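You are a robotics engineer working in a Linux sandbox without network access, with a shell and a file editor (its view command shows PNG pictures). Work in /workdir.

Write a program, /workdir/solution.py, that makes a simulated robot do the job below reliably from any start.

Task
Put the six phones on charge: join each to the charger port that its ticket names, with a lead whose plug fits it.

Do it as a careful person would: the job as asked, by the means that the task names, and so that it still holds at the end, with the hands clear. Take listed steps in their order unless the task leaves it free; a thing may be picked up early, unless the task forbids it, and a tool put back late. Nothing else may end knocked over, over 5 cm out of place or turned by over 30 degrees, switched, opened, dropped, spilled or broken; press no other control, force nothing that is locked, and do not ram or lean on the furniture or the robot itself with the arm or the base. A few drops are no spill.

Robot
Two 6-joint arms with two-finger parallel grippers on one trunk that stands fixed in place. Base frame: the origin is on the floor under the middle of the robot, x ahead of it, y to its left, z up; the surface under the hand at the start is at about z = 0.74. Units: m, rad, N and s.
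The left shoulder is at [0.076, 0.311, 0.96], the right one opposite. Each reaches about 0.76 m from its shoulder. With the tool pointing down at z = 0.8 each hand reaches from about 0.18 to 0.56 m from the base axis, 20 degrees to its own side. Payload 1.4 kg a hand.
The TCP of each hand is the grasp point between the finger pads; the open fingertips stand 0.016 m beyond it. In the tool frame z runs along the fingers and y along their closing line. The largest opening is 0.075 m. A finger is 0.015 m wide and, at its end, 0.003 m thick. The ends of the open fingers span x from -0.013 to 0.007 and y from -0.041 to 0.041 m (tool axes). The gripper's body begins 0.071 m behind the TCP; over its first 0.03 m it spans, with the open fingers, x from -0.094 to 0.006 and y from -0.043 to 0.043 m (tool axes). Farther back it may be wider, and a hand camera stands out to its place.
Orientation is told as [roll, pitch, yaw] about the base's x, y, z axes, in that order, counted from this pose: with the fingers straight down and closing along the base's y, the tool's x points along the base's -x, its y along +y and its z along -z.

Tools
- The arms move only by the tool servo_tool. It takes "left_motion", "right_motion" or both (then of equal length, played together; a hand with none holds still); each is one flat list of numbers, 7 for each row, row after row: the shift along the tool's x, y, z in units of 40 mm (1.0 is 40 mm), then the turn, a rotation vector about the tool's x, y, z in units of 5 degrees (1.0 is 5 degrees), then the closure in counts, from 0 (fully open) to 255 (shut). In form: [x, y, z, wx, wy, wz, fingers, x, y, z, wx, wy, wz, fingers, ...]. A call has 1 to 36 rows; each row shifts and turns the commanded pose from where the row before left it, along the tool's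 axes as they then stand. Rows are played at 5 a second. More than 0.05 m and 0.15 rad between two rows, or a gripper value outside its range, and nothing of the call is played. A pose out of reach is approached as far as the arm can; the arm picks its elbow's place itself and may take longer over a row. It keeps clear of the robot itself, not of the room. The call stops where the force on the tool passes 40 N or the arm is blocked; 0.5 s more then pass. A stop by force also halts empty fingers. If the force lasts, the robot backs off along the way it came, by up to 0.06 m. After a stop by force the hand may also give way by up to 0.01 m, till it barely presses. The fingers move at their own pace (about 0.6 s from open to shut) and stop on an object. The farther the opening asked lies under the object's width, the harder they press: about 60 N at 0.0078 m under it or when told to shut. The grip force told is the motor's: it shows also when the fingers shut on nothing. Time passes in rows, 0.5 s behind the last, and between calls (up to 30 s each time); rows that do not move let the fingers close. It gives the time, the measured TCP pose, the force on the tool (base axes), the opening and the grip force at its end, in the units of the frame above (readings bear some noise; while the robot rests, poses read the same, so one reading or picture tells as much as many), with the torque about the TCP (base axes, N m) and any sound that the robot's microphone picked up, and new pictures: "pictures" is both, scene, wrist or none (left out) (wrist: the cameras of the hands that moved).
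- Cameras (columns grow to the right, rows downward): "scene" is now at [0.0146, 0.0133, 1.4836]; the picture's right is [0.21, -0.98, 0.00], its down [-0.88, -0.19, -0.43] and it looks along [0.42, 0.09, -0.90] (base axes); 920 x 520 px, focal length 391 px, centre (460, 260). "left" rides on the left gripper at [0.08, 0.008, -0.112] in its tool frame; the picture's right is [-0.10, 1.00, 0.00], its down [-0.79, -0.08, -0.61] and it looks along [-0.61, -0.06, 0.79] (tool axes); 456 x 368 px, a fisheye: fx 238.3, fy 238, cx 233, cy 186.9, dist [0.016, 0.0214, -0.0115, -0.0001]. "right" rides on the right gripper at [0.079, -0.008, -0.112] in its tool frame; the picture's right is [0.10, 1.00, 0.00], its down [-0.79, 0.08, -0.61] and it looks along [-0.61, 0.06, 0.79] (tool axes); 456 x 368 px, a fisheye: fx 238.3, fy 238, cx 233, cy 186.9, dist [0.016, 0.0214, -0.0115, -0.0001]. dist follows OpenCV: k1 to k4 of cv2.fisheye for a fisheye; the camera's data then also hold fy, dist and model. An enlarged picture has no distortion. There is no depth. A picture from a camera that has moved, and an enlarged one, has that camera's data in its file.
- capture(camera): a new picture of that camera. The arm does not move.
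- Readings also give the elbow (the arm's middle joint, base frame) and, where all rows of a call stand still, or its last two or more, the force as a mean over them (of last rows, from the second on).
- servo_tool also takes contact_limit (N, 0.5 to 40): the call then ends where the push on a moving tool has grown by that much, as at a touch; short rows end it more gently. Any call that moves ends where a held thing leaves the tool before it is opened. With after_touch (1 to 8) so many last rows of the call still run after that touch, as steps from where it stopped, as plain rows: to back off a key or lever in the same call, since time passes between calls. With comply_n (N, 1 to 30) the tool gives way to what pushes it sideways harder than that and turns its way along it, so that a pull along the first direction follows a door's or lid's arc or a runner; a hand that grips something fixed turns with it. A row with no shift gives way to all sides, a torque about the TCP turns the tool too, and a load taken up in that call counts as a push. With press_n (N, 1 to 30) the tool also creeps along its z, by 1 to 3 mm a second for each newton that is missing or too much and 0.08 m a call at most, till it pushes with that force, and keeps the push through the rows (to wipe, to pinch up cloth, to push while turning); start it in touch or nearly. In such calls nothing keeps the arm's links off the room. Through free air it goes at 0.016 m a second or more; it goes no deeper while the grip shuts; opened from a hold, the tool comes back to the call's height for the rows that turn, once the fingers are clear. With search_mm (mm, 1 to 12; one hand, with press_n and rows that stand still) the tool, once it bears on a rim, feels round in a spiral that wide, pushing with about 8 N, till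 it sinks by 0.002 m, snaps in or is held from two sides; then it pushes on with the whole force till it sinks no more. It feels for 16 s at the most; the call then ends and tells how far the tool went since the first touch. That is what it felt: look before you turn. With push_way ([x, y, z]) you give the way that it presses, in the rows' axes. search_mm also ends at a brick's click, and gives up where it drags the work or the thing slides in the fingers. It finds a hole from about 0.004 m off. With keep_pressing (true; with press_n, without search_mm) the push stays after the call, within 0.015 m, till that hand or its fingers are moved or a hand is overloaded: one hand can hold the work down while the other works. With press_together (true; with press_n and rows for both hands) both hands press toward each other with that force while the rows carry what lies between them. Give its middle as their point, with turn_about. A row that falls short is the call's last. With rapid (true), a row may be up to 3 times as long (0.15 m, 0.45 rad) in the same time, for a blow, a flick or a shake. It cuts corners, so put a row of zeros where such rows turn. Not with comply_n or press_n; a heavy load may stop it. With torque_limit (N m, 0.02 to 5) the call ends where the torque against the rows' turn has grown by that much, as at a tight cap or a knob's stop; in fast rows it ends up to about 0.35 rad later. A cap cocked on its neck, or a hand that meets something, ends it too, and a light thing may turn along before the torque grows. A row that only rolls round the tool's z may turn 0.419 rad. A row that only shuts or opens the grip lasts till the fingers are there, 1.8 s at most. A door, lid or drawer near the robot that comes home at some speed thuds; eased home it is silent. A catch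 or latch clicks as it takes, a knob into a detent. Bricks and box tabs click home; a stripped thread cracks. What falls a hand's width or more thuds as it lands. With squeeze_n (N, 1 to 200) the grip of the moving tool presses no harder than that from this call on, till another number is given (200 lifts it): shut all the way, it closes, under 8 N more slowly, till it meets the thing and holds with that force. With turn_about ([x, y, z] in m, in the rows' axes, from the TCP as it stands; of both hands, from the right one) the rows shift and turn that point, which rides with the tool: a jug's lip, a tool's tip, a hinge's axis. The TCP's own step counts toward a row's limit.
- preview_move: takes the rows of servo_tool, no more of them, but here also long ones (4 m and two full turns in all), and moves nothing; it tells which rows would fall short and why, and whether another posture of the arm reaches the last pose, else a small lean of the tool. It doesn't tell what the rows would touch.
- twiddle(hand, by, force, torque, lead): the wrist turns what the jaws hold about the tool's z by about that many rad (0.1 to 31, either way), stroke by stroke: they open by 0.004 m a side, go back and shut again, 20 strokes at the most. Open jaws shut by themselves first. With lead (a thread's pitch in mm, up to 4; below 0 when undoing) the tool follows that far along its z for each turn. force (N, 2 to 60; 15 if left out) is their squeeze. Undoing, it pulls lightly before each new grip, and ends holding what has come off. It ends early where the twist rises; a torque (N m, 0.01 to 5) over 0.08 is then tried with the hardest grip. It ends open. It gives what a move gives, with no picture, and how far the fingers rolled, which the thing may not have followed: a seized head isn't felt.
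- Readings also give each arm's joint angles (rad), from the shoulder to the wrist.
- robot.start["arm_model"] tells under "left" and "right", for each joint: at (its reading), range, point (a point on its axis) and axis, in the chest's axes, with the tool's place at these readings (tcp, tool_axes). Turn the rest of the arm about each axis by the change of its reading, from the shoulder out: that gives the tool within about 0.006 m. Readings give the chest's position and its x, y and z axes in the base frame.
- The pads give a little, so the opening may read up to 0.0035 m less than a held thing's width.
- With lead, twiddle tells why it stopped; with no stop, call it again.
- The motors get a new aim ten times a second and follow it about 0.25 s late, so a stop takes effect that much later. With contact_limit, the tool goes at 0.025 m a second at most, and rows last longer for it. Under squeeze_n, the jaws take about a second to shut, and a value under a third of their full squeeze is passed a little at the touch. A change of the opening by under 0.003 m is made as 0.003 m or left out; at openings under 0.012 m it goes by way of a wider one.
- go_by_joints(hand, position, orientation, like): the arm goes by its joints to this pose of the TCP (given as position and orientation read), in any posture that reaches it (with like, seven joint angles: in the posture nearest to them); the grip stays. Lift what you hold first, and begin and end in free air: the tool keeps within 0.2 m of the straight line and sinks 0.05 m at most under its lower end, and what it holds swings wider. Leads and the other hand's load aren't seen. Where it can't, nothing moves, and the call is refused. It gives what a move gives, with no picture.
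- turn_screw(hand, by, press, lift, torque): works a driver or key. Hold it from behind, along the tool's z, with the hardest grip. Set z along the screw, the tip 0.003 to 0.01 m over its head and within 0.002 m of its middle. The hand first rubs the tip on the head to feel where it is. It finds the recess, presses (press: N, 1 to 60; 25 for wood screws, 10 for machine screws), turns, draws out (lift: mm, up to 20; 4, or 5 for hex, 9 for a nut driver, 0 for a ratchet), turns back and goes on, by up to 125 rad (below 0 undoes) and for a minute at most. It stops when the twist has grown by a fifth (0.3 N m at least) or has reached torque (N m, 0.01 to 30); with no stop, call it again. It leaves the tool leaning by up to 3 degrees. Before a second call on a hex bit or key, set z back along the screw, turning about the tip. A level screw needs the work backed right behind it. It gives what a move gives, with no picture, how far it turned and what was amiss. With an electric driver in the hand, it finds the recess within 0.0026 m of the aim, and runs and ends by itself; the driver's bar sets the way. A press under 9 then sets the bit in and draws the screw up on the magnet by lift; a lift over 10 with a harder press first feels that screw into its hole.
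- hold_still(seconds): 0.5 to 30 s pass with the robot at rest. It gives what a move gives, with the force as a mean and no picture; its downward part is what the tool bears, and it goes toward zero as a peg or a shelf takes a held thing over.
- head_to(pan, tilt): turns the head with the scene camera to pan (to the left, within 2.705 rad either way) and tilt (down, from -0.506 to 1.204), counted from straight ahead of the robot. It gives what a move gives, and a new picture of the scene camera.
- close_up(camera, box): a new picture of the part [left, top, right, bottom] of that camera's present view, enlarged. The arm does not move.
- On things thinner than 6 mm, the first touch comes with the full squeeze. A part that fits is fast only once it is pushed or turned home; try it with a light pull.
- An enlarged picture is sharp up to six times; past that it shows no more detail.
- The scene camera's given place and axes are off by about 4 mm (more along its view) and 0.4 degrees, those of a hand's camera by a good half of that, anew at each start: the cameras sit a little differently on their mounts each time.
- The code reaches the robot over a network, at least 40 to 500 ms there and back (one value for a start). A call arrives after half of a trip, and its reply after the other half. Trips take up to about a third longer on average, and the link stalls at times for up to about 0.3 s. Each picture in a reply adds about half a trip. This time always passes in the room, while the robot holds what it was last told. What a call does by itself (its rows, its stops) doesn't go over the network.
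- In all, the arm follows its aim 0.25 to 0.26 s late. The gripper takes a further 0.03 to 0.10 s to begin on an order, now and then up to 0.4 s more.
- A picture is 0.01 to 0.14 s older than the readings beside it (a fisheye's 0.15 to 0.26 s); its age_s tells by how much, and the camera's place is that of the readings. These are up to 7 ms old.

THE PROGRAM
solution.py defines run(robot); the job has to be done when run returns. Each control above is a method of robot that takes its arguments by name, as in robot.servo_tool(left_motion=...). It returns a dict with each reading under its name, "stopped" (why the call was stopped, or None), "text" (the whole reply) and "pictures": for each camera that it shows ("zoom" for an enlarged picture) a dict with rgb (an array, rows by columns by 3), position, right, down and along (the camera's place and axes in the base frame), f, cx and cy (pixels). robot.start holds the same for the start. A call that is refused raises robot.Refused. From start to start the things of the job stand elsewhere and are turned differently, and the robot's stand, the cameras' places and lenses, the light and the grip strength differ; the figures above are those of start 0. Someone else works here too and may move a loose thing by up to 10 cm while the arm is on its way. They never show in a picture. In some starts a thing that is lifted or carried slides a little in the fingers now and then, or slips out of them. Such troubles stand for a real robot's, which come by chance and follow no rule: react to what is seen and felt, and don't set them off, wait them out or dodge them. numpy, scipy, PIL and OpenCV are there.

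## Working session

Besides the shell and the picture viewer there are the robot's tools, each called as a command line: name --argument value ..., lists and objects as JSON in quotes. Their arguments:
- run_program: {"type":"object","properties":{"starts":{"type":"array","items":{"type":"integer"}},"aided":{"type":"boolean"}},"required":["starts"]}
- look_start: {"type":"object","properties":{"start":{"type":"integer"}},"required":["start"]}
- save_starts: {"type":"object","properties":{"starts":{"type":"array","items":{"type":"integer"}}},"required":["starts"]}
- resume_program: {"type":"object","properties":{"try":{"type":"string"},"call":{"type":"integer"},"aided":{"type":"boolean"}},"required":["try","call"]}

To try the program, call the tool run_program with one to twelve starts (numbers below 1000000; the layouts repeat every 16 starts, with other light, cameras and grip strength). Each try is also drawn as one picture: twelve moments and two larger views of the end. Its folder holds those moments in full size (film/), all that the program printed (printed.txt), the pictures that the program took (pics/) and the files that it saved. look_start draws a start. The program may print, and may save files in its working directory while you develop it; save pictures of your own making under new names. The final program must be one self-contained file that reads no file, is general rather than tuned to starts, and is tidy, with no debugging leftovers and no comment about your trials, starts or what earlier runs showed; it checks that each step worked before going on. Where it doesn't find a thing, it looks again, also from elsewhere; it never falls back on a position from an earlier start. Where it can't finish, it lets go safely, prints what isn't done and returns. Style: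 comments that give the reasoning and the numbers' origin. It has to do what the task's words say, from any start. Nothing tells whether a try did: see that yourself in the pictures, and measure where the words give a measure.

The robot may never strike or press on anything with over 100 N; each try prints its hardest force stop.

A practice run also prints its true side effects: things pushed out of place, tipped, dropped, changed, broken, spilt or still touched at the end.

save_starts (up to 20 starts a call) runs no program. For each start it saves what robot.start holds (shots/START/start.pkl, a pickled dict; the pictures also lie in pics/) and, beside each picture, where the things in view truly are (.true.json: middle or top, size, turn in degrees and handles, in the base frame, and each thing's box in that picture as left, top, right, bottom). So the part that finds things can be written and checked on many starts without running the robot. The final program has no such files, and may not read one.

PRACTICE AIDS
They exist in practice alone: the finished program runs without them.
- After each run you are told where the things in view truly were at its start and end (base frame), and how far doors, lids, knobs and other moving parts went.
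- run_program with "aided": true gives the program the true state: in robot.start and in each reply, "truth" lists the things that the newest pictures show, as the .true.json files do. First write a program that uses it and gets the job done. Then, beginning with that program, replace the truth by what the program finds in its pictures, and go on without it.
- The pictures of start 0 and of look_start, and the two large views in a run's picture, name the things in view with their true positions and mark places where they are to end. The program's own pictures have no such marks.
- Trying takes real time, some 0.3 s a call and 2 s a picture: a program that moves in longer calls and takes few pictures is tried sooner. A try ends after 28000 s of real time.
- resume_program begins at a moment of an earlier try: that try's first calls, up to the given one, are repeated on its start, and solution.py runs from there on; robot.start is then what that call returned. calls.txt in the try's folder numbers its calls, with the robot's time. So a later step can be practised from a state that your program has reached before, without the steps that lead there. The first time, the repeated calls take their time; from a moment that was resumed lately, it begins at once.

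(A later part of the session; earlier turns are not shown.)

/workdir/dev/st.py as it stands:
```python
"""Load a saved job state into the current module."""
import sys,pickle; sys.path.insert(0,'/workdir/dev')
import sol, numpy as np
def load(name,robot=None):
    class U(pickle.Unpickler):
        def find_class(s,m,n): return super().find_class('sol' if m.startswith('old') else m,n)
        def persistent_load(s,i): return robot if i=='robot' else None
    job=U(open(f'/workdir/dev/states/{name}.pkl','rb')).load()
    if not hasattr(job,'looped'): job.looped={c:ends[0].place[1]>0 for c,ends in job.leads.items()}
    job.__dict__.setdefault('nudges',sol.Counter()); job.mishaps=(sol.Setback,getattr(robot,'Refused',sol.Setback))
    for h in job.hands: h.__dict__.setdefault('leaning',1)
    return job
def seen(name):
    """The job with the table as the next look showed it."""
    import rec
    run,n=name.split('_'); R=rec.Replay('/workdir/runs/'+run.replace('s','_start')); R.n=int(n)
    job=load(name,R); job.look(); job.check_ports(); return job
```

```bash
cd /workdir; cat src/f_table.py; cat src/d_plugs.py
```

```text
# ---------------------------------------------------------------- what lies on the mat

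GRIP_AT = 0.65   # where the fingertips take a plug's body, as a share of its length from the front
TILT = 30 * DEG  # forward, so that the hand reaches the ports and its fingers clear the charger's top


def grasp_pose(footing):
    """The tool pose with the fingertips on either side of a place, in line with its heading."""
    return footing @ hand_pose((0, 0, 0), 0, TILT) @ rigid(-FINGERTIP)


class Plug:
    def __init__(self, colour, kind, pose, quality=0.0):
        self.colour, self.kind, self.shape, self.pose = colour, kind, SHAPES[kind], pose
        self.quality = quality  # of the sighting: 1.5 for a plug in plain view, under 1 for a mere stretch of cord
        self.hold = np.eye(4)   # how the grasp is to differ from the usual one

    @property
    def middle(self):
        return carry(self.pose, self.shape.middle)

    def __str__(self):
        return f"{self.colour} {self.kind} plug"

    def about_face(self):
        """The same body taken for a plug that points the other way."""
        return Plug(self.colour, self.kind, self.pose @ rigid(-self.shape.length * X) @ turned(Z, np.pi), self.quality)

    @property
    def pitch(self):
        """How far its nose points down."""
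        return -np.arcsin(self.pose[2, 0])

    def footing(self):
        """The place where the fingertips are to close on it, with its heading: on the mat, unless
        the plug is higher up than the error of a sighting can account for."""
        spot = carry(self.pose, -GRIP_AT * self.shape.length * X) - Z * self.shape.height / 2
        return rigid(spot * (1, 1, spot[2] > 3)) @ turned(Z, heading(self.pose))

    def grasp(self, ahead=0):
        """The tool pose that takes it, or one that lies so much farther ahead. It follows a marked pitch."""
        dip = np.clip(self.pitch - np.clip(self.pitch, -6 * DEG, 6 * DEG), -8 * DEG, 25 * DEG)
        return grasp_pose(self.footing() @ rigid(ahead * X) @ self.hold @ turned(Y, dip))


class Table:
    """The mat as the head camera sees it now: a plan of 1 mm cells with a mask for each lead."""

    PLAN = lattice(np.arange(-404.0, -4), np.arange(-560.0, 560), 5)

    def __init__(self, views, station):
        self.views, self.station = views, station
        self.eye = views[0].pose[:3, 3]
        image = flatten(views, self.PLAN)
        usual = np.median(image[200:, 200:-200][image[200:, 200:-200].any(2)], axis=0)
        # The table's wooden edge has the colour of a lead: keep to the hull of the mat's largest patch.
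        ratio = image / usual
        plain = (np.abs(ratio @ OPPONENTS) < 0.13 * ratio.mean(2)) & (np.abs(ratio.mean(2) - 1) < 0.35)
        plain = cv2.morphologyEx(plain.astype(np.uint8), cv2.MORPH_OPEN, np.ones((5, 5)))
        labels, _ = ndimage.label(cv2.morphologyEx(plain, cv2.MORPH_CLOSE, np.ones((9, 9))))
        patch = (labels == np.bincount(labels.ravel())[1:].argmax() + 1).astype(np.uint8)
        ground = cv2.fillConvexPoly(patch, cv2.convexHull(cv2.findNonZero(patch)), 1) * image.any(2)
        # The light is uneven, so the mat's colour is taken locally, as the median over 6 cm.
        coarse = np.where((ground * plain)[..., None], image, usual)[2::4, 2::4].astype(np.uint8)
        self.mat = cv2.resize(cv2.blur(cv2.medianBlur(coarse, 15).astype(np.float32), (5, 5)), ground.shape[::-1])
        # Along the station's foot runs a band of shade, which is not to be taken for the black lead.
        band = (image / self.mat)[-40:].mean(2)
        self.mat[-40:] *= np.clip(ndimage.median_filter(band, (1, 81)), 0.55, 1)[..., None]
        self.masks = {colour: (likeness(image / self.mat, colour) * ground).astype(np.float32) for colour in COLOURS}
        for port in station.phones:  # the cradles are as dark as a lead
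            self.masks["black"][(self.PLAN[..., 0] > -13) & (np.abs(self.PLAN[..., 1] - port.place[1]) < 55)] = 0
        self.covered = np.max(list(self.masks.values()), axis=0)
        for port in station.filled():
            self.masks[port.colour] *= 1 - self.hidden_by(carry(rigid(port.place), SHAPES[port.kind].hull))
        self.cords = {colour: self.points(colour) for colour in COLOURS}

    def at_height(self, points, heights):
        """Points moved along the head camera's lines of sight."""
        return self.eye + (points - self.eye) * ((heights - self.eye[2]) / (points[..., 2] - self.eye[2]))[..., None]

    def cells(self, points):
        """Column and row at which the plan shows points."""
        return (self.at_height(points, self.PLAN[0, 0, 2]) - self.PLAN[0, 0])[..., 1::-1]

    def hidden_by(self, solid):
        mask = np.zeros(self.PLAN.shape[:2], np.uint8)
        return cv2.fillConvexPoly(mask, cv2.convexHull(self.cells(solid).round().astype(np.int32)), 1)

    def tidied(self, colour):
        """A lead's mask without specks."""
        mask = self.masks[colour] > 0.5
        if colour == "black":  # the shadows at the foot of the station and of the other leads are as dark
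            others = np.max([self.masks[other] for other in COLOURS if other != colour], axis=0) > 0.5
            mask &= ~ndimage.binary_dilation(others, np.ones((9, 9))) & (self.PLAN[..., 0] < -24)
        labels, _ = ndimage.label(ndimage.binary_opening(mask, np.ones((2, 2))))
        return (labels > 0) & (np.bincount(labels.ravel())[labels] > 30)

    def points(self, colour):
        """Points 2 mm apart all over a lead. From a port its cord hangs out some 15 cm before it meets the mat."""
        points = self.PLAN[::2, ::2][self.tidied(colour)[::2, ::2]]
        ports = [port.place for port in self.station.filled() if port.colour == colour]
        if not ports:
            return points
        distance = np.linalg.norm((points[:, None] - ports)[..., :2], axis=2).min(1)
        return self.at_height(points, np.interp(distance, (45, 160), (PORT_HEIGHT, 5)))

    def fit(self, colour, kind, guess, doubt, reaches):
        middle = carry(guess, SHAPES[kind].middle)
        view = max(self.views, key=lambda v: np.minimum(v.project(middle), v.size - v.project(middle)).min())
        mat = sample(self.mat, self.cells(middle)[None, None])[0, 0]
        pose, _, share = fit_plug(view, mat, colour, kind, guess, doubt, reaches)
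        return Plug(colour, kind, pose, share)

    def sightings(self, colour, kind):
        """Where such a plug may lie, the best first. A lead runs on behind its plug, but not before it."""
        shape, found = SHAPES[kind], []
        for score, row, column, yaw in plug_candidates(self.masks[colour], kind)[:10]:
            lying = rigid(self.at_height(self.PLAN[row, column], shape.height / 2)) @ turned(Z, yaw)
            fits = [self.fit(colour, kind, lying @ rigid(X * shift - shape.middle),
                             spread((3, 1.5, 0.3), (3, 2, 6)), (3, 2, 1, 1)) for shift in (-4, 0, 4)]
            plug = max(fits, key=lambda plug: plug.quality)
            behind, before = self.trail(plug), self.trail(plug.about_face())
            plug.quality += 0.5 * score - 0.3 * ramp(behind, 5, 0) - 0.4 * ramp(before, 4, 10)
            found.append(plug)
        return sorted(found, key=lambda plug: -plug.quality)

    def trail(self, plug):
        """At how many of twelve places behind a plug its cord shows."""
        cells = [self.cells(place[:3, 3] + 2 * Z) for place in self.cord_behind(plug, 15)[3:]]
        return sum(sample(self.masks[plug.colour], cell[None, None])[0, 0] for cell in cells)

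    def at_port(self, port, colour):
        """The plug that sits or hangs in a port."""
        doubt = spread((2.5, 0.3, 0.2), (1, 1, 4))
        fits = [self.fit(colour, port.kind, rigid(port.place - X * out), doubt, (3, 2, 1, 1)) for out in (0, 4, 8)]
        return max(fits, key=lambda plug: plug.quality)

    def gapes(self, port):
        """Whether a port is plainly empty. The limits lie midway between what empty and filled ports score."""
        return find_opening(self.views, port.place[1], port.kind, 1.5)[0] > (0.86 if port.kind == "wide" else 0.42)

    def cord_behind(self, plug, count=50):
        """Places 4 mm apart along the cord behind a plug, each heading for the plug. The cord is
        followed through stretches where other leads cover it, or where it runs in the shade of the station's foot."""
        support = np.maximum(self.masks[plug.colour], 0.4 * np.maximum(self.covered, self.PLAN[..., 0] > -14))
        place, places = plug.footing() @ rigid(X * (GRIP_AT - 1) * plug.shape.length), []
        ahead = np.outer(-np.arange(2, 15), X) + 2 * Z
        for _ in range(count):
            ways = [place @ turned(Z, angle) for angle in np.array([0, -6, 6, -12, 12, -20, 20, -28, 28]) * DEG]
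            lines = np.array([carry(way, ahead) for way in ways])
            scores = (sample(support, self.cells(lines)) * (lines[..., 0] < -2)).mean(1)
            if scores.max() < 0.3 or place[0, 3] < -390:
                break
            place = ways[np.argmax(scores - 0.01 * np.arange(len(ways)))] @ rigid(-4 * X)
            places.append(place)
        return places

    def sweep(self, plug, goal):
        """Points 2 mm apart along a plug's cord, and how far each is swept aside or lifted when the plug is taken
        to a goal. The lead's bend, some 280 mm behind it, stays put, and its first 150 mm come off the mat."""
        places = self.cord_behind(plug, 60) or [plug.footing()]
        line = np.vstack([carry(place, [(2, 0, 2), (0, 0, 2)]) for place in places])
        aside = np.repeat([abs(place[:3, 1] @ (goal - plug.middle)) for place in places], 2)
        behind = 2 * np.arange(len(line))
        return line, np.minimum(aside * (1 - behind / 280) + 30 * ramp(behind, 150, 50), 100)

    def shows(self, colour, points):
        """At which of some points a lead lies on top."""
        return sample(self.masks[colour], self.cells(points)[None])[0] > 0.7

    def clutter(self, plug, cord):
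        """Points of all leads, as if lying on the mat, but for those of a plug and the cord behind it."""
        own = self.cords[plug.colour]
        seen = carry(inverse(plug.pose), self.at_height(own, np.full(len(own), 5))) - plug.shape.middle
        beyond = np.max(np.abs(seen[:, :2]) - (plug.shape.length / 2 + 8, plug.shape.width / 2 + 5), axis=1)
        apart = beyond > 0
        for place in cord:
            apart &= np.linalg.norm((own - place[:3, 3])[:, :2], axis=1) > 6.5
        others = [points for colour, points in self.cords.items() if colour != plug.colour]
        flanks = [own[apart & (beyond < 8) & (side * seen[:, 1] > 4)] for side in (1, -1)]
        if min(map(len, flanks)) > 3:  # its own cord crosses the plug, on which it doesn't show
            others.append(np.linspace(*(flank.mean(0) for flank in flanks), 25))
        return np.vstack([own[apart]] + others) * (1, 1, 0) + 3 * Z

    def clear_spots(self, colour, y):
        """Places on the mat for a plug, those first that are free of other leads and near to y."""
        taken = np.max([mask for other, mask in self.masks.items() if other != colour], axis=0) > 0.5
        room = cv2.distanceTransform((~taken).astype(np.uint8), cv2.DIST_L2, 5)
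        spots = lattice(np.arange(-184, -99, 12), np.arange(-360, 361, 12), 0).reshape(-1, 3)
        way = np.linalg.norm(spots - (-120, y, 0), axis=1)
        worth = np.minimum(sample(room, self.cells(spots)[None])[0], 30) - 0.1 * way
        return spots[np.argsort(-worth)]


# ---------------------------------------------------------------- plugs and leads

class Shape:
    """A kind of plug. Its frame has the origin in the middle of the body's front face, which
    rests on the port when the plug is home, x along the metal tip and y across the flats."""

    def __init__(self, length, width, height, tip, tip_width, tip_height):
        self.length, self.width, self.height, self.tip = length, width, height, tip
        self.middle = np.array([-length / 2, 0, 0])
        self.body = np.vstack([self.ring(x, width - 2 * bevel, height - 2 * bevel, 0.3 * height - bevel)
                               for x, bevel in ((0, 0.75), (-0.75, 0), (0.75 - length, 0), (-length, 0.75))])
        self.metal = np.vstack([self.ring(x, tip_width, tip_height * taper, 0.2) for x, taper in
                                ((0, 1), (tip - 2, 1), (tip, 0.4))])
        self.hull = corners((-length - 4, 1), (-width / 2 - 2, width / 2 + 2), (-height / 2 - 2, height / 2 + 2))
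        # The edges between the rear face and the top and sides, as in panel_edges, and those faces' normals.
        faces = [(Z, height, Y, width), (Y, width, Z, height), (-Y, width, Z, height)]
        self.creases = np.array([[*(X * (0.75 - length) + up * depth / 2 + along * part * (span / 2 - 0.3 * height)),
                                  *-X, *along, 1, *up]
                                 for up, depth, along, span in faces for part in np.linspace(-1, 1, 16)])
        self.sleeve = np.vstack([self.ring(-length, 6, 6, 3), self.ring(-length - 14, 4, 4, 2)])

    @staticmethod
    def ring(x, width, height, radius):
        """A cross-section with rounded corners."""
        angles = (np.arange(24) + 0.5) * np.pi / 12
        way = np.c_[np.cos(angles), np.sin(angles)]
        return np.c_[np.full(24, x), np.sign(way) * (width / 2 - radius, height / 2 - radius) + way * radius]


SHAPES = {  # measured from pictures
    "wide": Shape(28.0, 16.0, 9.0, 9.0, 12.0, 4.8),
    "small": Shape(24.0, 12.1, 7.7, 6.0, 8.0, 2.6),
    "pin": Shape(24.0, 8.4, 8.5, 14.0, 3.0, 3.0),
}

# The leads' colours as multiples of the mat's, which takes out the light and the camera's cast.
COLOURS = {
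    "black": (0.48, 0.46, 0.45), "white": (1.80, 1.78, 1.72), "teal": (0.50, 1.14, 1.10),
    "pink": (1.72, 1.02, 1.22), "brown": (0.97, 0.71, 0.53), "yellow": (1.70, 1.42, 0.45),
}
OPPONENTS = np.array([1, -0.5 + 0.866j, -0.5 - 0.866j])  # rgb to a plane with grey at 0 and hue as angle


def ramp(value, low, high):
    return np.clip((value - low) / (high - low), 0, 1)


def own_tint(colour):
    return np.dot(COLOURS[colour], OPPONENTS) / (np.mean(COLOURS[colour]) + 0.1)


def likeness(rgb, colour):
    """How much pixels, given as multiples of the mat's colour, look like a lead (0 to 1)."""
    light = rgb.mean(-1)
    tint = rgb @ OPPONENTS / (light + 0.1)
    if colour == "black":
        return ramp(light, 0.72, 0.58) * ramp(np.abs(tint), 0.35, 0.22)
    if colour == "white":
        return ramp(light, 1.15, 1.35) * ramp(np.abs(tint), 0.3, 0.2)
    tint = tint / own_tint(colour)
    return ramp(np.abs(tint), 0.3, 0.6) * ramp(np.abs(np.angle(tint)), 17 * DEG, 10 * DEG)


def contrast(rgb, colour):
    """A sum of the channels that is high on a lead; being linear, it keeps blurred edges in place."""
    if colour in ("black", "white"):
        return rgb.mean(-1) * (1 if colour == "white" else -1)
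    own = np.array(COLOURS[colour]) @ OPPONENTS
    return (rgb @ OPPONENTS / own).real


def silhouette(view, pose, points):
    """Samples half a millimetre apart on the outline of a convex solid: the points, in the
    solid's frame, and their outward normals in the picture."""
    seen = carry(pose, points)
    pixels = view.pixels(seen)
    hull = cv2.convexHull(pixels.astype(np.float32), returnPoints=False).ravel()
    hull = np.r_[hull, hull[0]]
    sides = np.diff(pixels[hull], axis=0)
    way = np.r_[0, np.cumsum(np.linalg.norm(sides, axis=1))]
    at = np.arange(0, way[-1], 0.5 * view.f / seen[0, 2])
    normals = sides[np.searchsorted(way, at, "right") - 1][:, ::-1] * (1, -1)
    samples = np.column_stack([np.interp(at, way, points[hull, k]) for k in range(3)])
    return samples, normals / np.linalg.norm(normals, axis=1, keepdims=True)


def fit_plug(view, mat, colour, kind, guess, doubt, reaches, hidden=(), shaded=False):
    """Fit a plug's body to its outline; poses are in the station frame. Returns the pose, its
    covariance and the share of the outline that agrees. Where the hand shades the plug's top, the
    crease between that and the light rear face is fitted too; it tells pitch from distance."""
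    rgb, mask, shape = view.rgb / mat, view.cover(hidden), SHAPES[kind]

    def outline(pose):
        points, normals = silhouette(view, pose, shape.body)
        pixels = view.pixels(carry(pose, points))
        sleeve = cv2.convexHull(view.pixels(carry(pose, shape.sleeve)).astype(np.float32))
        keep = view.inside(pixels, 3) & (sample(mask, pixels[None])[0] == 0)
        keep &= [cv2.pointPolygonTest(sleeve, pixel, False) < 0 for pixel in pixels]
        crease = shape.creases[shaded & (shape.creases[:, 10:] @ guess[2, :3] > 0.6)]
        return (np.vstack([points[keep], crease[:, :3]]),
                np.vstack([normals[keep], edge_normals(view, pose, crease)[1]]),
                np.r_[np.ones(keep.sum(), bool), np.zeros(len(crease), bool)])

    def find(pixels, normals, outside, reach):
        line = profiles(rgb, pixels, normals, reach + 4)
        slope = -ndimage.gaussian_filter1d(contrast(line, colour), 1.0, order=1)
        inner, outer = np.roll(line, 3, 1), np.roll(line, -3, 1)
        light, grey = inner.mean(-1), np.abs(inner @ OPPONENTS) < 0.3 * inner.mean(-1)
        if colour == "white":  # shade dims it to the mat's grey, and gloss lifts black nearly as far
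            fits = grey & (light > 0.6)
        elif colour == "black":
            rim = np.minimum(light, np.roll(light, -2, 1))  # a glossy top may be lighter than the shade beside it
            fits = grey & (light < 0.9) & (rim < 0.88 * outer.mean(-1))
        else:
            fits = (likeness(inner, colour) > 0.4) & (contrast(outer, colour) < 0.6 * contrast(inner, colour))
        rise = ndimage.gaussian_filter1d(np.log(line.mean(-1) + 0.2), 1.0, order=1)
        rise *= (likeness(inner, colour) > 0.4) | grey & (colour in ("black", "white"))
        return np.where(outside, steepest(slope, fits & (slope > 0.015), reach), steepest(rise, rise > 0.012, reach))

    change, left, points, agree = fit_pose(view, inverse(view.pose) @ guess, doubt, outline, find, reaches, 0.5)
    return guess @ motion(change), left, agree.mean() if len(agree) else 0.0


def strange_area(view, mat, colour, face, hidden):
    """How many square mm of a plug's face, given by its corners, show a patch of another lead's colour."""
    rgb = cv2.GaussianBlur(view.rgb, (0, 0), 2) / mat
    shown, light = view.cover([face]) > view.cover(hidden), rgb.mean(2)
    tint = rgb @ OPPONENTS / (light + 0.1)
    if not shown.any():
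        return 0.0
    if colour in ("black", "white"):
        strange = (np.abs(tint) > 0.25) | (light > 1 if colour == "black" else light < 0.3)
    else:
        tint = tint / own_tint(colour)
        strange = ((tint.real < 0.5 * np.median(tint.real[shown])) | (tint.real > 1.35)
                   | (np.abs(tint.imag) > 0.2 + 0.3 * tint.real))
    scale = view.f / np.linalg.norm(face.mean(0) - view.pose[:3, 3])
    disc = cv2.getStructuringElement(cv2.MORPH_ELLIPSE, (int(1.5 * scale) | 1,) * 2)  # takes out glints and fringes
    return cv2.morphologyEx((strange & shown).astype(np.uint8), cv2.MORPH_OPEN, disc).sum() / scale ** 2


def template(kind, yaw):
    """What a plug that lies on the mat looks like in a plan of 1 mm cells, about its body's middle:
    the lead's colour on the body and the sleeve, and none in a band around the body."""
    shape = SHAPES[kind]
    x, y, _ = np.moveaxis(carry(turned(Z, -yaw), lattice(np.arange(-36, 37), np.arange(-36, 37), 0)), -1, 0)
    beyond = np.maximum(np.abs(x) - shape.length / 2 - 1, np.abs(y) - shape.width / 2)
    body = beyond < -0.5
    sleeve = (x < -shape.length / 2 - 3) & (x > -shape.length / 2 - 19) & (np.abs(y) < 1.6)
    band = (beyond > 2) & (beyond < 5) & ((x > 0) | (np.abs(y) > 4.5))
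    return (0.8 * body / body.sum() + 0.2 * sleeve / sleeve.sum() - 1.2 * band / band.sum()).astype(np.float32)


def plug_candidates(mask, kind):
    """Places in a plan where the body of such a plug may lie: (score, row, column, yaw), best first."""
    thick = cv2.distanceTransform((cv2.blur(mask, (3, 3)) > 0.5).astype(np.uint8), cv2.DIST_L2, 5) > 2.9
    padded, found = np.pad(mask, 50), {}
    yaws = np.arange(-180, 180, 7.5) * DEG
    templates = [template(kind, yaw) for yaw in yaws]
    for rows, columns in ndimage.find_objects(ndimage.label(ndimage.binary_dilation(thick, iterations=3))[0]):
        window = padded[rows.start + 10:rows.stop + 90, columns.start + 10:columns.stop + 90]
        score = np.array([cv2.matchTemplate(window, pattern, cv2.TM_CCORR) for pattern in templates])
        top = score.max(0)
        for row, column in zip(*np.nonzero((top == ndimage.maximum_filter(top, 13)) & (top > 0.35))):
            cell = rows.start + row - 4, columns.start + column - 4
            if min(cell) >= 0 and np.less(cell, mask.shape).all():
                found[top[row, column]] = (*cell, yaws[score[:, row, column].argmax()])  # once, where windows overlap
    return [(score, *found[score]) for score in sorted(found, reverse=True)]
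```

```bash
cd /workdir; cat dev/seg.py; grep -nE "MOVE|SETBACK|NOTE|room .* tilt" runs/061_start326/log.txt | cut -c1-170 | head -60
```

```text
import sys,re
run,a,b=sys.argv[1],int(sys.argv[2]),int(sys.argv[3]); pat=sys.argv[4] if len(sys.argv)>4 else r'see|grip|in hand|room|before|pushed|RESULT|SETB|stopped|askew'
for l in open(f'/workdir/runs/{run.replace("s","_start")}/log.txt'):
    m=re.match(r'\[(\d+)\] (.*)',l)
    if m and a<=int(m[1])<=b and re.match(pat,m[2]): print(re.sub(r'(\.\d\d)\d+',r'\1',re.sub(r' +',' ',l.strip()))[:150])
25:[47] MOVE pink small plug [-75.  66.] 26 phone 3 from the left ['l', 'r'] q1.50 land 0 slide 0 room 7  
36:[64] room 16.042094275903253 tilt 30.56807253458494 roll -0.024878349728572224
51:[86] MOVE white wide plug [-60. -45.] -45 charger port 1 ['l', 'r'] q1.49 land 0 slide 0 room 7  
62:[103] room 9.237778673087984 tilt 28.798897154922923 roll 1.040101454744728
73:[120] MOVE brown wide plug [ -80. -140.] 0 charger port 3 ['l', 'r'] q1.50 land 0 slide 0 room 7  
84:[137] room 10.852927158879778 tilt 30.737623084842994 roll -0.10422588988136282
96:[154] MOVE white small plug [-67. -94.] -35 phone 4 from the left ['l', 'r'] q1.48 land 0 slide 0 room 7  
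107:[171] room 17.840915699317343 tilt 29.947072643926063 roll -0.1462512909577628
127:[195] MOVE yellow wide plug [-149. -247.] 25 charger port 5 ['r'] q1.47 land 0 slide 0 room 7  
138:[212] room 14.05854910513714 tilt 29.07661129793438 roll -0.6522668182605811
155:[232] MOVE yellow small plug [-119. -281.] -35 phone 5 from the left ['r'] q1.49 land 0 slide 0 room 7  
166:[249] room 16.51754329640737 tilt 30.23536436524769 roll 0.020452028395630494
186:[271] MOVE brown pin plug [ -76. -181.] -13 phone 6 from the left ['r'] q1.46 land 0 slide 0 room 7  
197:[288] room 17.30337275581044 tilt 30.061368897869194 roll -0.20223279304322211
213:[305] MOVE teal wide plug [-57. 163.] 23 charger port 2 ['l'] q1.11 land 0 slide 35 room -2  
214:[305] NOTE tow left [-96. 148.] [-35.  28.] 12 
217:[312] NOTE tow grip 2.9 7.1
226:[321] MOVE teal wide plug [-87. 185.] 20 charger port 2 ['l'] q1.49 land 0 slide 0 room 7  
237:[338] room 11.763157006688337 tilt 30.34121555514888 roll -0.21008102398839232
256:[357] MOVE black pin plug [-41. 308.] 10 phone 2 from the left ['l'] q1.45 land 0 slide 0 room 7  
267:[374] room 12.060838159171297 tilt 30.899351685631633 roll -0.01585230835347312
288:[394] MOVE teal small plug [-20. 134.] 37 phone 1 from the left ['l', 'r'] q1.49 land 0 slide 0 room 7  HOLD5/-12
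299:[411] room 14.415001820312881 tilt 53.90693579833127 roll -0.14616419831549687
300:[411] SETBACK the teal small plug sits badly in the fingers
311:[422] MOVE black wide plug [-50. 349.] 10 charger port 4 ['l'] q1.45 land 0 slide 18 room 7  
315:[429] NOTE propped 3.9
318:[431] SETBACK the fingers closed on something else than the black wide plug
329:[438] MOVE black wide plug [-50. 350.] 9 charger port 4 ['l'] q1.32 land 0 slide 17 room 7  
330:[438] NOTE tow left [-91. 343.] [-77.  22.] 16 
334:[445] NOTE tow grip 2.9 4.9
345:[454] MOVE teal small plug [-107.  327.] 23 phone 1 from the left ['l'] q1.31 land 0 slide 0 room 7  
356:[471] room 9.772460663271847 tilt 34.17586560810506 roll 28.009608970250092
369:[487] room 6.676538743135357 tilt 32.78905317166132 roll 44.95319213054178
399:[515] MOVE pink wide plug [-70. 120.] 8 charger port 6 ['l'] q1.33 land 9 slide 0 room 7  
411:[534] room 3.0733229763674643 tilt 21.143948824720624 roll 0.5806718651098263
412:[534] SETBACK the pink wide plug sits badly in the fingers
424:[545] MOVE black wide plug [-128.  370.] 6 charger port 4 ['l'] q1.42 land 0 slide 0 room 7  
435:[562] room 14.546481028811185 tilt 29.83259129703081 roll 0.4036971865841914
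455:[579] MOVE pink wide plug [-153.  -64.] -29 charger port 6 ['l', 'r'] q1.34 land -30 slide 20 room 0  
460:[588] SETBACK the pink wide plug is not where it was seen
473:[595] MOVE pink wide plug [-138.  -75.] -37 charger port 6 ['l', 'r'] q1.22 land -3 slide 21 room 4  
484:[613] SETBACK the pink wide plug is on its side or has slipped
497:[624] MOVE pink wide plug [-119. -134.] -42 charger port 6 ['l', 'r'] q1.32 land 0 slide 0 room 7  
507:[640] SETBACK the pink wide plug is on its side or has slipped
520:[651] MOVE pink wide plug [-160.  -72.] -53 charger port 6 ['l', 'r'] q1.21 land 0 slide 12 room 7  
521:[651] NOTE tow left [-173.  -50.] [-28.  35.] 10 
524:[658] NOTE tow grip 2.9 8.2
537:[667] MOVE pink wide plug [-197.  -42.] -94 charger port 6 ['l'] q1.49 land 0 slide 0 room 7  
547:[683] SETBACK the pink wide plug is on its side or has slipped
560:[694] MOVE pink wide plug [-123. -114.] -23 charger port 6 ['l', 'r'] q1.27 land 0 slide 7 room 7  
561:[694] NOTE tow right [-149. -100.] [-33.  73.] 4 DANGLE
564:[701] NOTE tow grip 2.9 9.9
577:[710] MOVE pink wide plug [-180.  -54.] -78 charger port 6 ['l'] q1.48 land 0 slide 0 room 7  
587:[726] SETBACK the pink wide plug is on its side or has slipped
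601:[746] NOTE again right (array([-115., -124.]), -32, 0.88) (array([-115., -118.]), -31, 0.91)
603:[755] NOTE again left (array([-115., -124.]), -32, 0.88) (array([-115., -118.]), -31, 0.91) (array([-127., -110.]), 132, 0.73)
604:[755] MOVE pink wide plug [-115. -118.] -31 charger port 6 ['l', 'r'] q0.91 land -9 slide 12 room 6  
615:[773] SETBACK the pink wide plug is on its side or has slipped
629:[793] NOTE again right (array([-172.,  -67.]), -51, 0.93) (array([-171.,  -64.]), -49, 1.43)
630:[793] MOVE pink wide plug [-171.  -64.] -49 charger port 6 ['l', 'r'] q1.43 land 0 slide 13 room 7  
```

```bash
cd /workdir; cat src/e_arm.py
```

```text
# ---------------------------------------------------------------- the arms

JOINTS = [0, 1, 3, 4, 5, 6]  # the third entry of the readings is no joint
FINGERS_DOWN = np.diag([-1.0, 1, -1])
# How far friction and sag leave each joint behind its command, going up and going down (rad).
LAG_UP = np.array([0.0065, 0.019, 0.011, 0.017, 0.012, 0.009])
LAG_DOWN = np.array([0.005, 0.027, 0.014, 0.014, 0.012, 0.008])
STIFFNESS = 1000 * np.array([80, 80, 80, 10, 10, 10.0])  # of the joints' servos, measured (N mm/rad)
FULL_OPENING = 75.0
FINGERTIP = np.array([5.8, 0, 16.0])  # the fingers end at their rear edge (tool frame)
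# A finger is a wedge with a flat back at x = 6.5: its front edge and its thickness at four levels of z.
FINGER = np.array([(1, 3.6, 16), (-22, 8.5, -3), (-30, 13, -14), (-85, 45, -70)])
# What sets the true hand off the read one: the joints' zeros and scales, their play, the arm's foot
# and the camera's mount. The spreads add up to the millimetres and degrees that the task states.
ZERO, SCALE, PLAY, FOOT, MOUNT = (slice(k, k + 6) for k in range(0, 30, 6))
ERROR_SPREAD = np.r_[np.array([0.6, 0.9, 0.9, 2.2, 2.0, 3.0]) * DEG, [0.015] * 6, [0.002] * 3, [0.003] * 3,
                     [7.0] * 3, [1.0 * DEG] * 3, [2.3] * 3, [0.25 * DEG] * 3]
MIDDLE_POSTURE = np.array([0, 0.9, 1.6, 0.5, 1.57, 0])


def hand_pose(point, yaw, tilt):
    """A tool pose with the fingers tilted forward from straight down, then turned about the vertical."""
    return rigid(point) @ turned(Z, yaw) @ turned(Y, -tilt) @ rigid(turn=FINGERS_DOWN)


def clearance(tool, opening, points):
    """How far points stay outside the two fingers and the gap between them."""
    x, y, z = carry(inverse(tool), points).T
    front, thick = (np.interp(-z, -FINGER[:, 2], FINGER[:, k]) for k in (0, 1))
    return np.max([front - x, x - 6.5, np.abs(y) - opening / 2 - thick, z - 16], axis=0).min(initial=np.inf)


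class Chain:
    """An arm's kinematics in the base frame, as its readings have them."""

    def __init__(self, start, side):
        model = start["arm_model"][side]
        chest = rigid(1000 * np.array(start["chest position"]),
                      Rotation.from_matrix(np.transpose(start["chest axes"])).as_matrix())
        axes = np.array(model["axis"])[JOINTS] @ chest[:3, :3].T
        self.axes = axes / np.linalg.norm(axes, axis=1, keepdims=True)
        self.points = carry(chest, 1000 * np.array(model["point"])[JOINTS])
        self.rest = np.array(model["at"])[JOINTS]
        self.limits = np.array(model["range"])[JOINTS]
        self.tool = chest @ rigid(1000 * np.array(model["tcp"]),
                                  Rotation.from_matrix(np.transpose(model["tool_axes"])).as_matrix())

    def forward(self, joints):
        """The tool's pose and its Jacobian."""
        pose, axes, points = np.eye(4), [], []
        turns = Rotation.from_rotvec(self.axes * (joints - self.rest)[:, None]).as_matrix()
        for axis, point, turn in zip(self.axes, self.points, turns):
            axes.append(pose[:3, :3] @ axis)
            points.append(carry(pose, point))
            pose = pose @ rigid(point - turn @ point, turn)
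        pose = pose @ self.tool
        return pose, np.vstack([np.cross(axes, pose[:3, 3] - np.array(points)).T, np.transpose(axes)])

    def solve(self, goal, joints):
        """The joints nearest to the given ones that put the tool at the goal, or None."""
        for _ in range(25):
            pose, jacobian = self.forward(joints)
            error = np.r_[goal[:3, 3] - pose[:3, 3], as_six(goal @ inverse(pose))[3:]]
            step = np.linalg.lstsq(jacobian, error, rcond=None)[0]
            if np.abs(step).max() < 1e-6:
                return joints
            joints = np.clip(joints + step * min(1, 0.4 / np.abs(step).max()), *self.limits.T)
        return None


class Arm:
    """One arm, moved in the station frame. A Kalman filter learns from every picture of the station
    how the true hand differs from the read one; moves lead the goal by the joints' known lag."""

    def __init__(self, robot, side):
        self.robot, self.side = robot, side
        self.sign = 1 if side == "left" else -1
        self.chain = Chain(robot.start, side)
        self.foot = np.eye(4)  # the base frame in the station frame
        self.forget()
        self.joints = self.chain.rest
        self.heard = Counter()
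        self.read(robot.start)
        self.command = self.reading
        self.closure = 0.0
        self.lens = robot.start["pictures"][side]
        self.mount = inverse(self.reading) @ camera_pose(self.lens)

    def forget(self):
        self.errors, self.doubt = np.zeros(30), np.diag(ERROR_SPREAD ** 2)

    def read(self, reply):
        turn = Rotation.from_euler("xyz", reply[self.side + "_orientation"]).as_matrix() @ FINGERS_DOWN
        self.opening, self.squeeze = 1000 * reply[self.side + "_grip_width"], reply[self.side + "_grasp_force"]
        self.heard.update(sound for sound in ("snap", "pop") if sound in str(reply.get("heard")))
        if reply.get("heard"): DBG('heard', reply["heard"])
        self.follow(rigid(1000 * np.array(reply[self.side + "_position"]), turn),
                    np.array(reply[self.side + "_joint angles"])[JOINTS])

    def follow(self, reading, roughly):
        self.reading = reading
        joints = self.chain.solve(reading, roughly)  # the pose is told more finely than the angles
        joints = roughly if joints is None else joints
        # What a picture showed of a joint's play fades as that joint moves on.
        fade = np.ones(30)
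        fade[PLAY] = np.exp(-np.abs(joints - self.joints) / 0.015)
        self.errors = self.errors * fade
        self.doubt = self.doubt * np.outer(fade, fade) + np.diag((1 - fade ** 2) * ERROR_SPREAD ** 2)
        self.joints = joints

    def base(self, errors):
        shoulder = self.chain.points[0]
        return self.foot @ rigid(shoulder) @ motion(errors[FOOT]) @ rigid(-shoulder)

    def true_pose(self, errors):
        joints = self.joints + errors[ZERO] + errors[PLAY] + errors[SCALE] * (self.joints - MIDDLE_POSTURE)
        return self.base(errors) @ self.chain.forward(joints)[0]

    @property
    def pose(self):
        return self.true_pose(self.errors)

    def joints_for(self, goal, near=None):
        """The readings at which the true tool is at a goal, or None if it is out of reach."""
        errors = self.errors
        joints = self.chain.solve(inverse(self.base(errors)) @ goal, MIDDLE_POSTURE if near is None else near)
        if joints is None:
            return None
        return (joints - errors[ZERO] - errors[PLAY] + errors[SCALE] * MIDDLE_POSTURE) / (1 + errors[SCALE])

    def reaches(self, goal, bend=0.5):
        """Whether the goal leaves every joint room to correct and to push, and the elbow bent by so much."""
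        joints = self.joints_for(goal)
        return joints is not None and joints[2] > bend and np.abs(joints - self.chain.limits.T).min() > 0.12

    def play(self, commands, hold=1):
        """Run through commanded poses (base frame). Returns whether no stop ended it."""
        rows = []
        for command in commands:
            six = as_six(inverse(self.command) @ command)
            count = int(max(np.linalg.norm(six[:3]) / 48, np.linalg.norm(six[3:]) / 0.145)) + 1  # a row's limits
            for k in range(count, 0, -1):
                following = between(self.command, command, 1 / k)
                six = as_six(inverse(self.command) @ following)
                rows.append([*(six[:3] / 40), *(six[3:] / (5 * DEG)), self.closure])
                self.command = following
        rows += [[0] * 6 + [self.closure]] * hold
        for k in range(0, len(rows), 36):
            motion_rows = np.ravel(rows[k:k + 36]).astype(float).tolist()
            reply = self.robot.servo_tool(**{self.side + "_motion": motion_rows})
            self.read(reply)
            if reply["stopped"]:
                DBG('stopped:', reply["stopped"])
                self.command = self.reading  # a stop drops what was commanded
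                return False
        return True

    def lead(self, joints, travel):
        """The joint commands that leave the arm at `joints` after this travel."""
        way = np.clip(travel / 0.003, -1, 1)
        return joints + (LAG_UP - LAG_DOWN) / 2 + way * (LAG_UP + LAG_DOWN) / 2

    def move(self, *goals, speed=30.0, hold=3):
        """Take the true tool through the goals along straight lines, at about so many mm a row.
        It slows down towards the end, as the links ring after a sudden stop."""
        commands, pose, joints = [], self.pose, self.joints
        for goal in goals:
            six = as_six(inverse(pose) @ goal)
            count = int(max(np.linalg.norm(six[:3]) / speed, np.linalg.norm(six[3:]) / 0.11)) + 1
            parts = np.arange(1, count + 1) / count
            if goal is goals[-1]:
                parts = np.r_[parts[:-1], 1 - np.array([0.5, 0.2, 0.05, 0]) / count]
            for part, share in zip(parts, np.diff(parts, prepend=0)):
                following = self.joints_for(between(pose, goal, part), joints)
                if following is None:
                    raise Setback("out of reach")
                commands.append(self.chain.forward(self.lead(following, (following - joints) / share))[0])
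                joints = following
            pose = goal
        if not self.play(commands, hold):
            raise Setback("the arm was stopped")
        # A free arm settles within 11 mm. It is so soft that a snag shows here long before it shows in the force.
        if hold and np.linalg.norm(self.pose[:3, 3] - pose[:3, 3]) > 15:
            raise Setback("the arm was held back")

    def press(self, goals, point, forces, towards=None, hold=0):
        """Lean on something at a point of the tool with one force after the other, at one goal or at one
        for each. Each joint is commanded past the goal by what its soft servo needs for its share of the
        force, and by its lag on the way from the present pose to the goal, or on to another pose."""
        commands = []
        for goal, force in zip(np.broadcast_to(goals, (len(forces), 4, 4)), forces):
            joints, aim = (self.joints_for(pose, self.joints) for pose in (goal, goal if towards is None else towards))
            if joints is None or aim is None:
                raise Setback("out of reach")
            pose, jacobian = self.chain.forward(joints)
            load = force @ self.foot[:3, :3]
            torques = np.r_[load, np.cross(pose[:3, :3] @ point, load)] @ jacobian
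            commands.append(self.chain.forward(self.lead(joints, aim - self.joints) + torques / STIFFNESS)[0])
        return self.play(commands, hold)

    def grip(self, opening):
        self.closure = float(np.clip(255 * (1 - opening / FULL_OPENING), 0, 255))
        self.play([], hold=2)

    def jump(self, pose):
        """Go to a pose in free air (base frame). Unlike rows, this sets the command outright."""
        angles = Rotation.from_matrix(pose[:3, :3] @ FINGERS_DOWN).as_euler("xyz")
        joints = self.chain.solve(pose, MIDDLE_POSTURE)
        joints = self.joints if joints is None else joints
        try:
            reply = self.robot.go_by_joints(hand=self.side, position=(pose[:3, 3] / 1000).tolist(),
                                            orientation=angles.tolist(), like=np.insert(joints, 2, 0).tolist())
        except self.robot.Refused:
            DBG('NOTE refused')
            self.play([pose], hold=2)
            return
        self.read(reply)
        if reply["stopped"]: DBG('stopped:', reply["stopped"])
        self.command = self.reading if reply["stopped"] else pose

    def park(self):
        """High and to the side, where the head camera sees past the arm."""
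        self.jump(hand_pose((250, 500 * self.sign, 1000), 0, 0))

    def camera(self, errors):
        return self.true_pose(errors) @ self.mount @ motion(errors[MOUNT])

    def look(self, point, width):
        """An enlarged picture from the hand's camera that is about so many mm wide at a point."""
        seen = carry(inverse(self.camera(self.errors)), point)
        lens, size = self.lens, np.array(self.lens["rgb"].shape[1::-1])
        angle = np.arctan2(np.linalg.norm(seen[:2]), seen[2])
        radius = lens["f"] * angle * (1 + np.dot(lens["dist"], angle ** np.arange(2, 10, 2)))
        middle = (lens["cx"], lens["cy"]) + radius * seen[:2] / np.linalg.norm(seen[:2])
        half = np.clip(lens["f"] * np.arctan(width / 2 / np.linalg.norm(seen)), size[0] / 12, size[1] / 2)
        middle = np.clip(middle, half, size - half)
        reply = self.robot.close_up(camera=self.side, box=[int(v) for v in np.r_[middle - half, middle + half]])
        view = View(reply["pictures"]["zoom"])
        self.follow(view.told @ inverse(self.mount), self.joints)
        view.pose = self.camera(self.errors)
        return view

    def fingers(self, spare=0.5):
        """Convex solids that hold the two fingers, with so many mm to spare (station frame)."""
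        pose, solids = self.pose, []
        for sign in (1, -1):
            levels = [corners((front, 6.5), sign * (self.opening / 2 + np.array([0.5 - spare, thick + spare])), [z])
                      for front, thick, z in FINGER + np.outer((1, 0, 0, 0), Z * spare)]
            solids += [carry(pose, np.vstack(levels[k:k + 2])) for k in range(3)]
        return solids

    def locate(self, view, station, hidden=(), least=25, least_share=0.55):
        """Correct the arm's model by the station's edges in a picture just taken, if enough of them fit."""
        before = self.camera(self.errors)
        slopes = np.transpose([as_six(self.camera(self.errors + step) @ inverse(before)) / 1e-5
                               for step in 1e-5 * np.eye(30)])
        doubt = slopes @ self.doubt @ slopes.T
        spare = 0.5 if self.doubt[MOUNT, MOUNT][0, 0] < 1 else 4  # wider till the camera's mount is known
        left, count, share = station.locate(view, doubt, self.fingers(spare) + list(hidden))
        good = count >= least and share > least_share
        if good:
            gain = self.doubt @ slopes.T @ np.linalg.inv(doubt)
            for _ in range(3):  # the first corrections are too large to be linear
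                self.errors = self.errors + gain @ as_six(view.pose @ inverse(self.camera(self.errors)))
            self.doubt = self.doubt - gain @ (doubt - left) @ gain.T
        view.pose = self.camera(self.errors)
        SHOW('locate', self, view, station, hidden, before, doubt, count, share)
        return good

    def find_fingertips(self, view):
        """Correct the camera's mount by where the dark fingertips end before a light ground."""
        misses, slopes = [], []
        for sign in (1, -1):
            tip = FINGERTIP + Y * sign * (self.opening / 2 + 2.15)
            down = np.cross(Y, tip - self.mount[:3, 3])
            down /= np.linalg.norm(down)
            grid = lattice(np.arange(-14, 9, 0.1), np.arange(-11, 11, 0.1), 0)
            points = tip + grid[..., :1] * down + grid[..., 1:2] * Y
            grey = flatten([view], carry(self.pose, points)).mean(2)
            dark = cv2.morphologyEx((grey < np.percentile(grey, [3, 70]).mean()).astype(np.uint8),
                                    cv2.MORPH_OPEN, np.ones((12, 12)))
            labels, _ = ndimage.label(dark)
            if not labels[0].any():
                return False
            rows, columns = np.nonzero(labels == np.bincount(labels[0])[1:].argmax() + 1)
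            end = columns[rows > rows.max() - 10]
            SHOW('image', 'tip', np.dstack([grey] * 3) + 40 * (labels > 0)[..., None] * X)
            if rows.max() > len(grey) - 10 or not 20 < np.ptp(end) < 60:  # the end is 3 mm thick
                return False
            found = points[rows.max(), int(end.mean())]
            for way in (down, Y):
                across = np.cross(np.cross(tip - self.mount[:3, 3], way), tip - self.mount[:3, 3])
                across /= np.linalg.norm(across)
                misses.append(across @ (tip - found))
                lever, across = carry(inverse(self.mount), tip), across @ self.mount[:3, :3]
                slopes.append(np.r_[np.zeros(MOUNT.start), across, np.cross(lever, across)])
        slopes = np.array(slopes)
        gain = self.doubt @ slopes.T @ np.linalg.inv(slopes @ self.doubt @ slopes.T + 0.15 ** 2 * np.eye(4))
        self.errors, self.doubt = self.errors + gain @ misses, self.doubt - gain @ slopes @ self.doubt
        DBG('tips', self.side, np.array(misses), 'mount', self.errors[MOUNT][:3], self.errors[MOUNT][3:] / DEG)
        return True
```

```bash
cd /workdir; cat dev/lay.py; ls runs | sed 's/_start.*//' | sort | uniq -c | tail -16 | tr '\n' ' '; python3 dev/lay.py 048 049 050 051 052 054 055 060 061 2>&1 | cut -c1-120
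```

```text
import sys,glob,re,collections
rows=collections.defaultdict(list)
for r in sys.argv[1:]:
    for d in glob.glob(f'/workdir/runs/{r}_start*'):
        s=int(d.split('start')[1]); L=open(d+'/log.txt').read().split('\n')
        mv=[re.search(r'MOVE (\w+) (\w+)',l).groups() for l in L if 'MOVE' in l]
        seq=[]
        for c,k in mv:
            t={'black':'k','brown':'b'}.get(c,c[0]); t=t.upper() if k=='wide' else t
            seq.append(t)
        pops=sum('pop' in l and 'heard' in l for l in L)
        rows[s%16].append(f"{r}s{s}:{len(mv)}{'*'*pops} {''.join(seq)[:22]}")
for k in sorted(rows): print(k,' | '.join(rows[k]))
     12 042      12 043      12 048      12 049       1 050       1 051       1 052      12 053      12 054      12 055       1 056       1 057       1 058      12 059      12 060      12 061 0 049s128:12 pWBYywbPTKkt | 061s320:13 WBYywbPpKTtTk
1 048s97:13 wWYbyBPptkTKK | 048s113:12 wWYbyBPptkTK | 055s177:12 wWPptkTKYbyB | 061s321:15 wWPptTBYybKKKKk
2 049s130:12 wPpWKtTkbBYy
3 048s99:14 WBwpYybTkKtPpp | 049s131:14 WBwYyppPbTktpK | 054s163:15 WBwpYybbTkKtPpP | 054s179:26 WBwYybPTktppWppppKpppp 
4 048s116:14 PtpKTTTkWBwYby | 048s100:14 PtpKTTTkWBwYby | 050s84:15 kkkkkkkkkkkkkkK | 051s84:14 kkkkkkkkkkkkkk | 052s84:
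5 048s101:16* WBwYybPtppWTpKkk | 049s133:18 WBwYybPtpppppTpKkk | 054s165:15 WBwYybPtpppTKkk | 055s213:13 tpWBwPTYybKkk |
6 049s134:15 pWBbwTTkKtttPYy | 054s166:17 pkKtTWWWKBwPTTYyb | 055s182:13 pWBbwTTkKtPYy | 060s262:14 WBwpPTTkKttYby | 060
7 048s103:18* WTktwPpKYyBBBBBbwb | 048s119:15 kWwtPpKTYyBbBBB | 049s135:13 WTwkPtpKYybbB | 054s183:18* WwYybBBBBwBktPTpP
8 049s136:12 pWBwPYybTktK | 054s168:12 pWBwPYybTktK
9 048s121:12 pWBwPyYbtKkT | 048s105:12 pWBwPyYbtKkT | 061s329:19 ybwpWBBWBPYKktttttT
10 049s138:12 wPpWKtTkYybB | 061s330:16* wpPWKkYybBtKTTTK
11 049s139:12 BwWbPpTKktYy | 054s171:12 BwWbPpTKktYy | 055s187:12 WBwbYyPpTKkt
12 048s108:15 PtpTWwWkKbBBBYy | 049s140:15 PtpTWwWkKbBBBYy | 054s188:15 PtpTWwWkKbBBBYy | 054s172:15 PtpTWwWkKbBBBYy | 0
13 049s141:13 PtpTWybBwwYKk | 054s173:14 PtpTWybBwwwYKk | 061s333:12 PtpTWBybwYKk
14 048s110:12 wPpWybYBTtKk | 055s190:15 tPpTwWWWybYBKkk | 061s334:15 tPTpwWWWByYbKKk
15 049s143:13 wpPWBYbyTKktp | 054s175:22* wpPWBYbyTKktptttKttppp | 055s191:21 wpPPWBYbyTKkttttttttt | 060s287:14 wpWPBYb
```

```bash
cd /workdir; cat dev/order4.py; cat dev/order3.py | head -80; cat dev/forced.py
```

```text
import sys,time; sys.path.insert(0,'/workdir/dev')
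from sol import *
import st
from feat import code
def planned(job,plugs):
    o=Order(job.table,job.leads,job.looped,plugs); todo=frozenset(plugs); s=''
    while todo:
        port=min(todo,key=lambda p:1.01*o.trouble(p,todo)+o.least(todo-{p})); s+=code(plugs[port])+'!'*int(o.trouble(port,todo)>1.3); todo-={port}
    return '%s %.1f'%(s,o.least(frozenset(plugs)))
if __name__=='__main__':
  for k in range(16):
    job=st.load('first%d'%k); t=time.time(); print(k,planned(job,job.plugs),'%.1fs'%(time.time()-t))
import sys; sys.path.insert(0,'/workdir/dev')
from feat import *
def planner(m,wd,ww,late=0):
    @cache
    def parts(port,todo):
        cp,c0,cown,second,wrap,half=sum(m.parts(c,todo&set(e),port,m.plug(port,todo)) for c,e in m.job.leads.items()); n=m.nearness(port,todo)
        cov=cp+c0+cown
        drag=sum(m.drag(port,v)*(1+.5*m.near[v]) for v in todo if v is not port)
        return np.array([cov*(1+cov)/2*(1+n),drag*(1+late*(12-len(todo))/12),wrap,.5*second*n+.1*half+10*bool(m.above[port]-todo)])
    W=np.array([1,wd,ww,1])
    @cache
    def least(todo): return min((parts(port,todo)@W+least(todo-{port}) for port in todo),default=0)
    def show(order=None):
        todo=frozenset(m.plugs); s=''; tot=np.zeros(4)
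        for k in range(12):
            port=m.by[order[k]] if order else min(todo,key=lambda port:1.01*parts(port,todo)@W+least(todo-{port}))
            p=parts(port,todo); tot+=p; s+=code(m.plugs[port])+'!'*int(p[1]>.7)+'#'*int(p[0]>.8)+'@'*int(p[2]>1.2); todo-={port}
        return '%-19s%4.1f%4.1f%5.1f'%(s,*tot[:3])
    return show
if __name__=='__main__':
    M=models()
    for k in range(16): print('%2d'%k,' | '.join(planner(M[k],a,b)() for a,b in ((.5,0),(1,.3),(2,.5),(1,1))),flush=True)
import sys,time,os,pickle; sys.path.insert(0,'/workdir/dev')
import sol, numpy as np
from rec import Rec
import dbg
def code(p):
    t={'black':'k','brown':'b'}.get(p.colour,p.colour[0]); return t.upper() if p.kind=='wide' else t
order=[]
def next_port(self,plugs):
    if not order:
        L=pickle.load(open('/workdir/dev/layouts.pkl','rb'))
        k=min(L,key=lambda k:np.median([np.linalg.norm(p.middle[:2]-L[k][code(p)]) for p in plugs.values() if code(p) in L[k]]))
        for l in open('/workdir/dev/orders.txt'):
            if int(l.split()[0])==k:
                try: os.mkdir('/workdir/dev/taken/'+l.strip().replace(' ','_'))
                except FileExistsError: continue
                order.extend(l.split()[1]); break
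        sol.DBG('ORDER',k,''.join(order))
    return min(plugs,key=lambda port:order.index(code(plugs[port])))
def run(robot):
    robot=Rec(robot); dbg.install(robot,log=open('log.txt','w')); sol.TRIES=5; sol.Job.next_port=next_port
    sol.run(robot)
```

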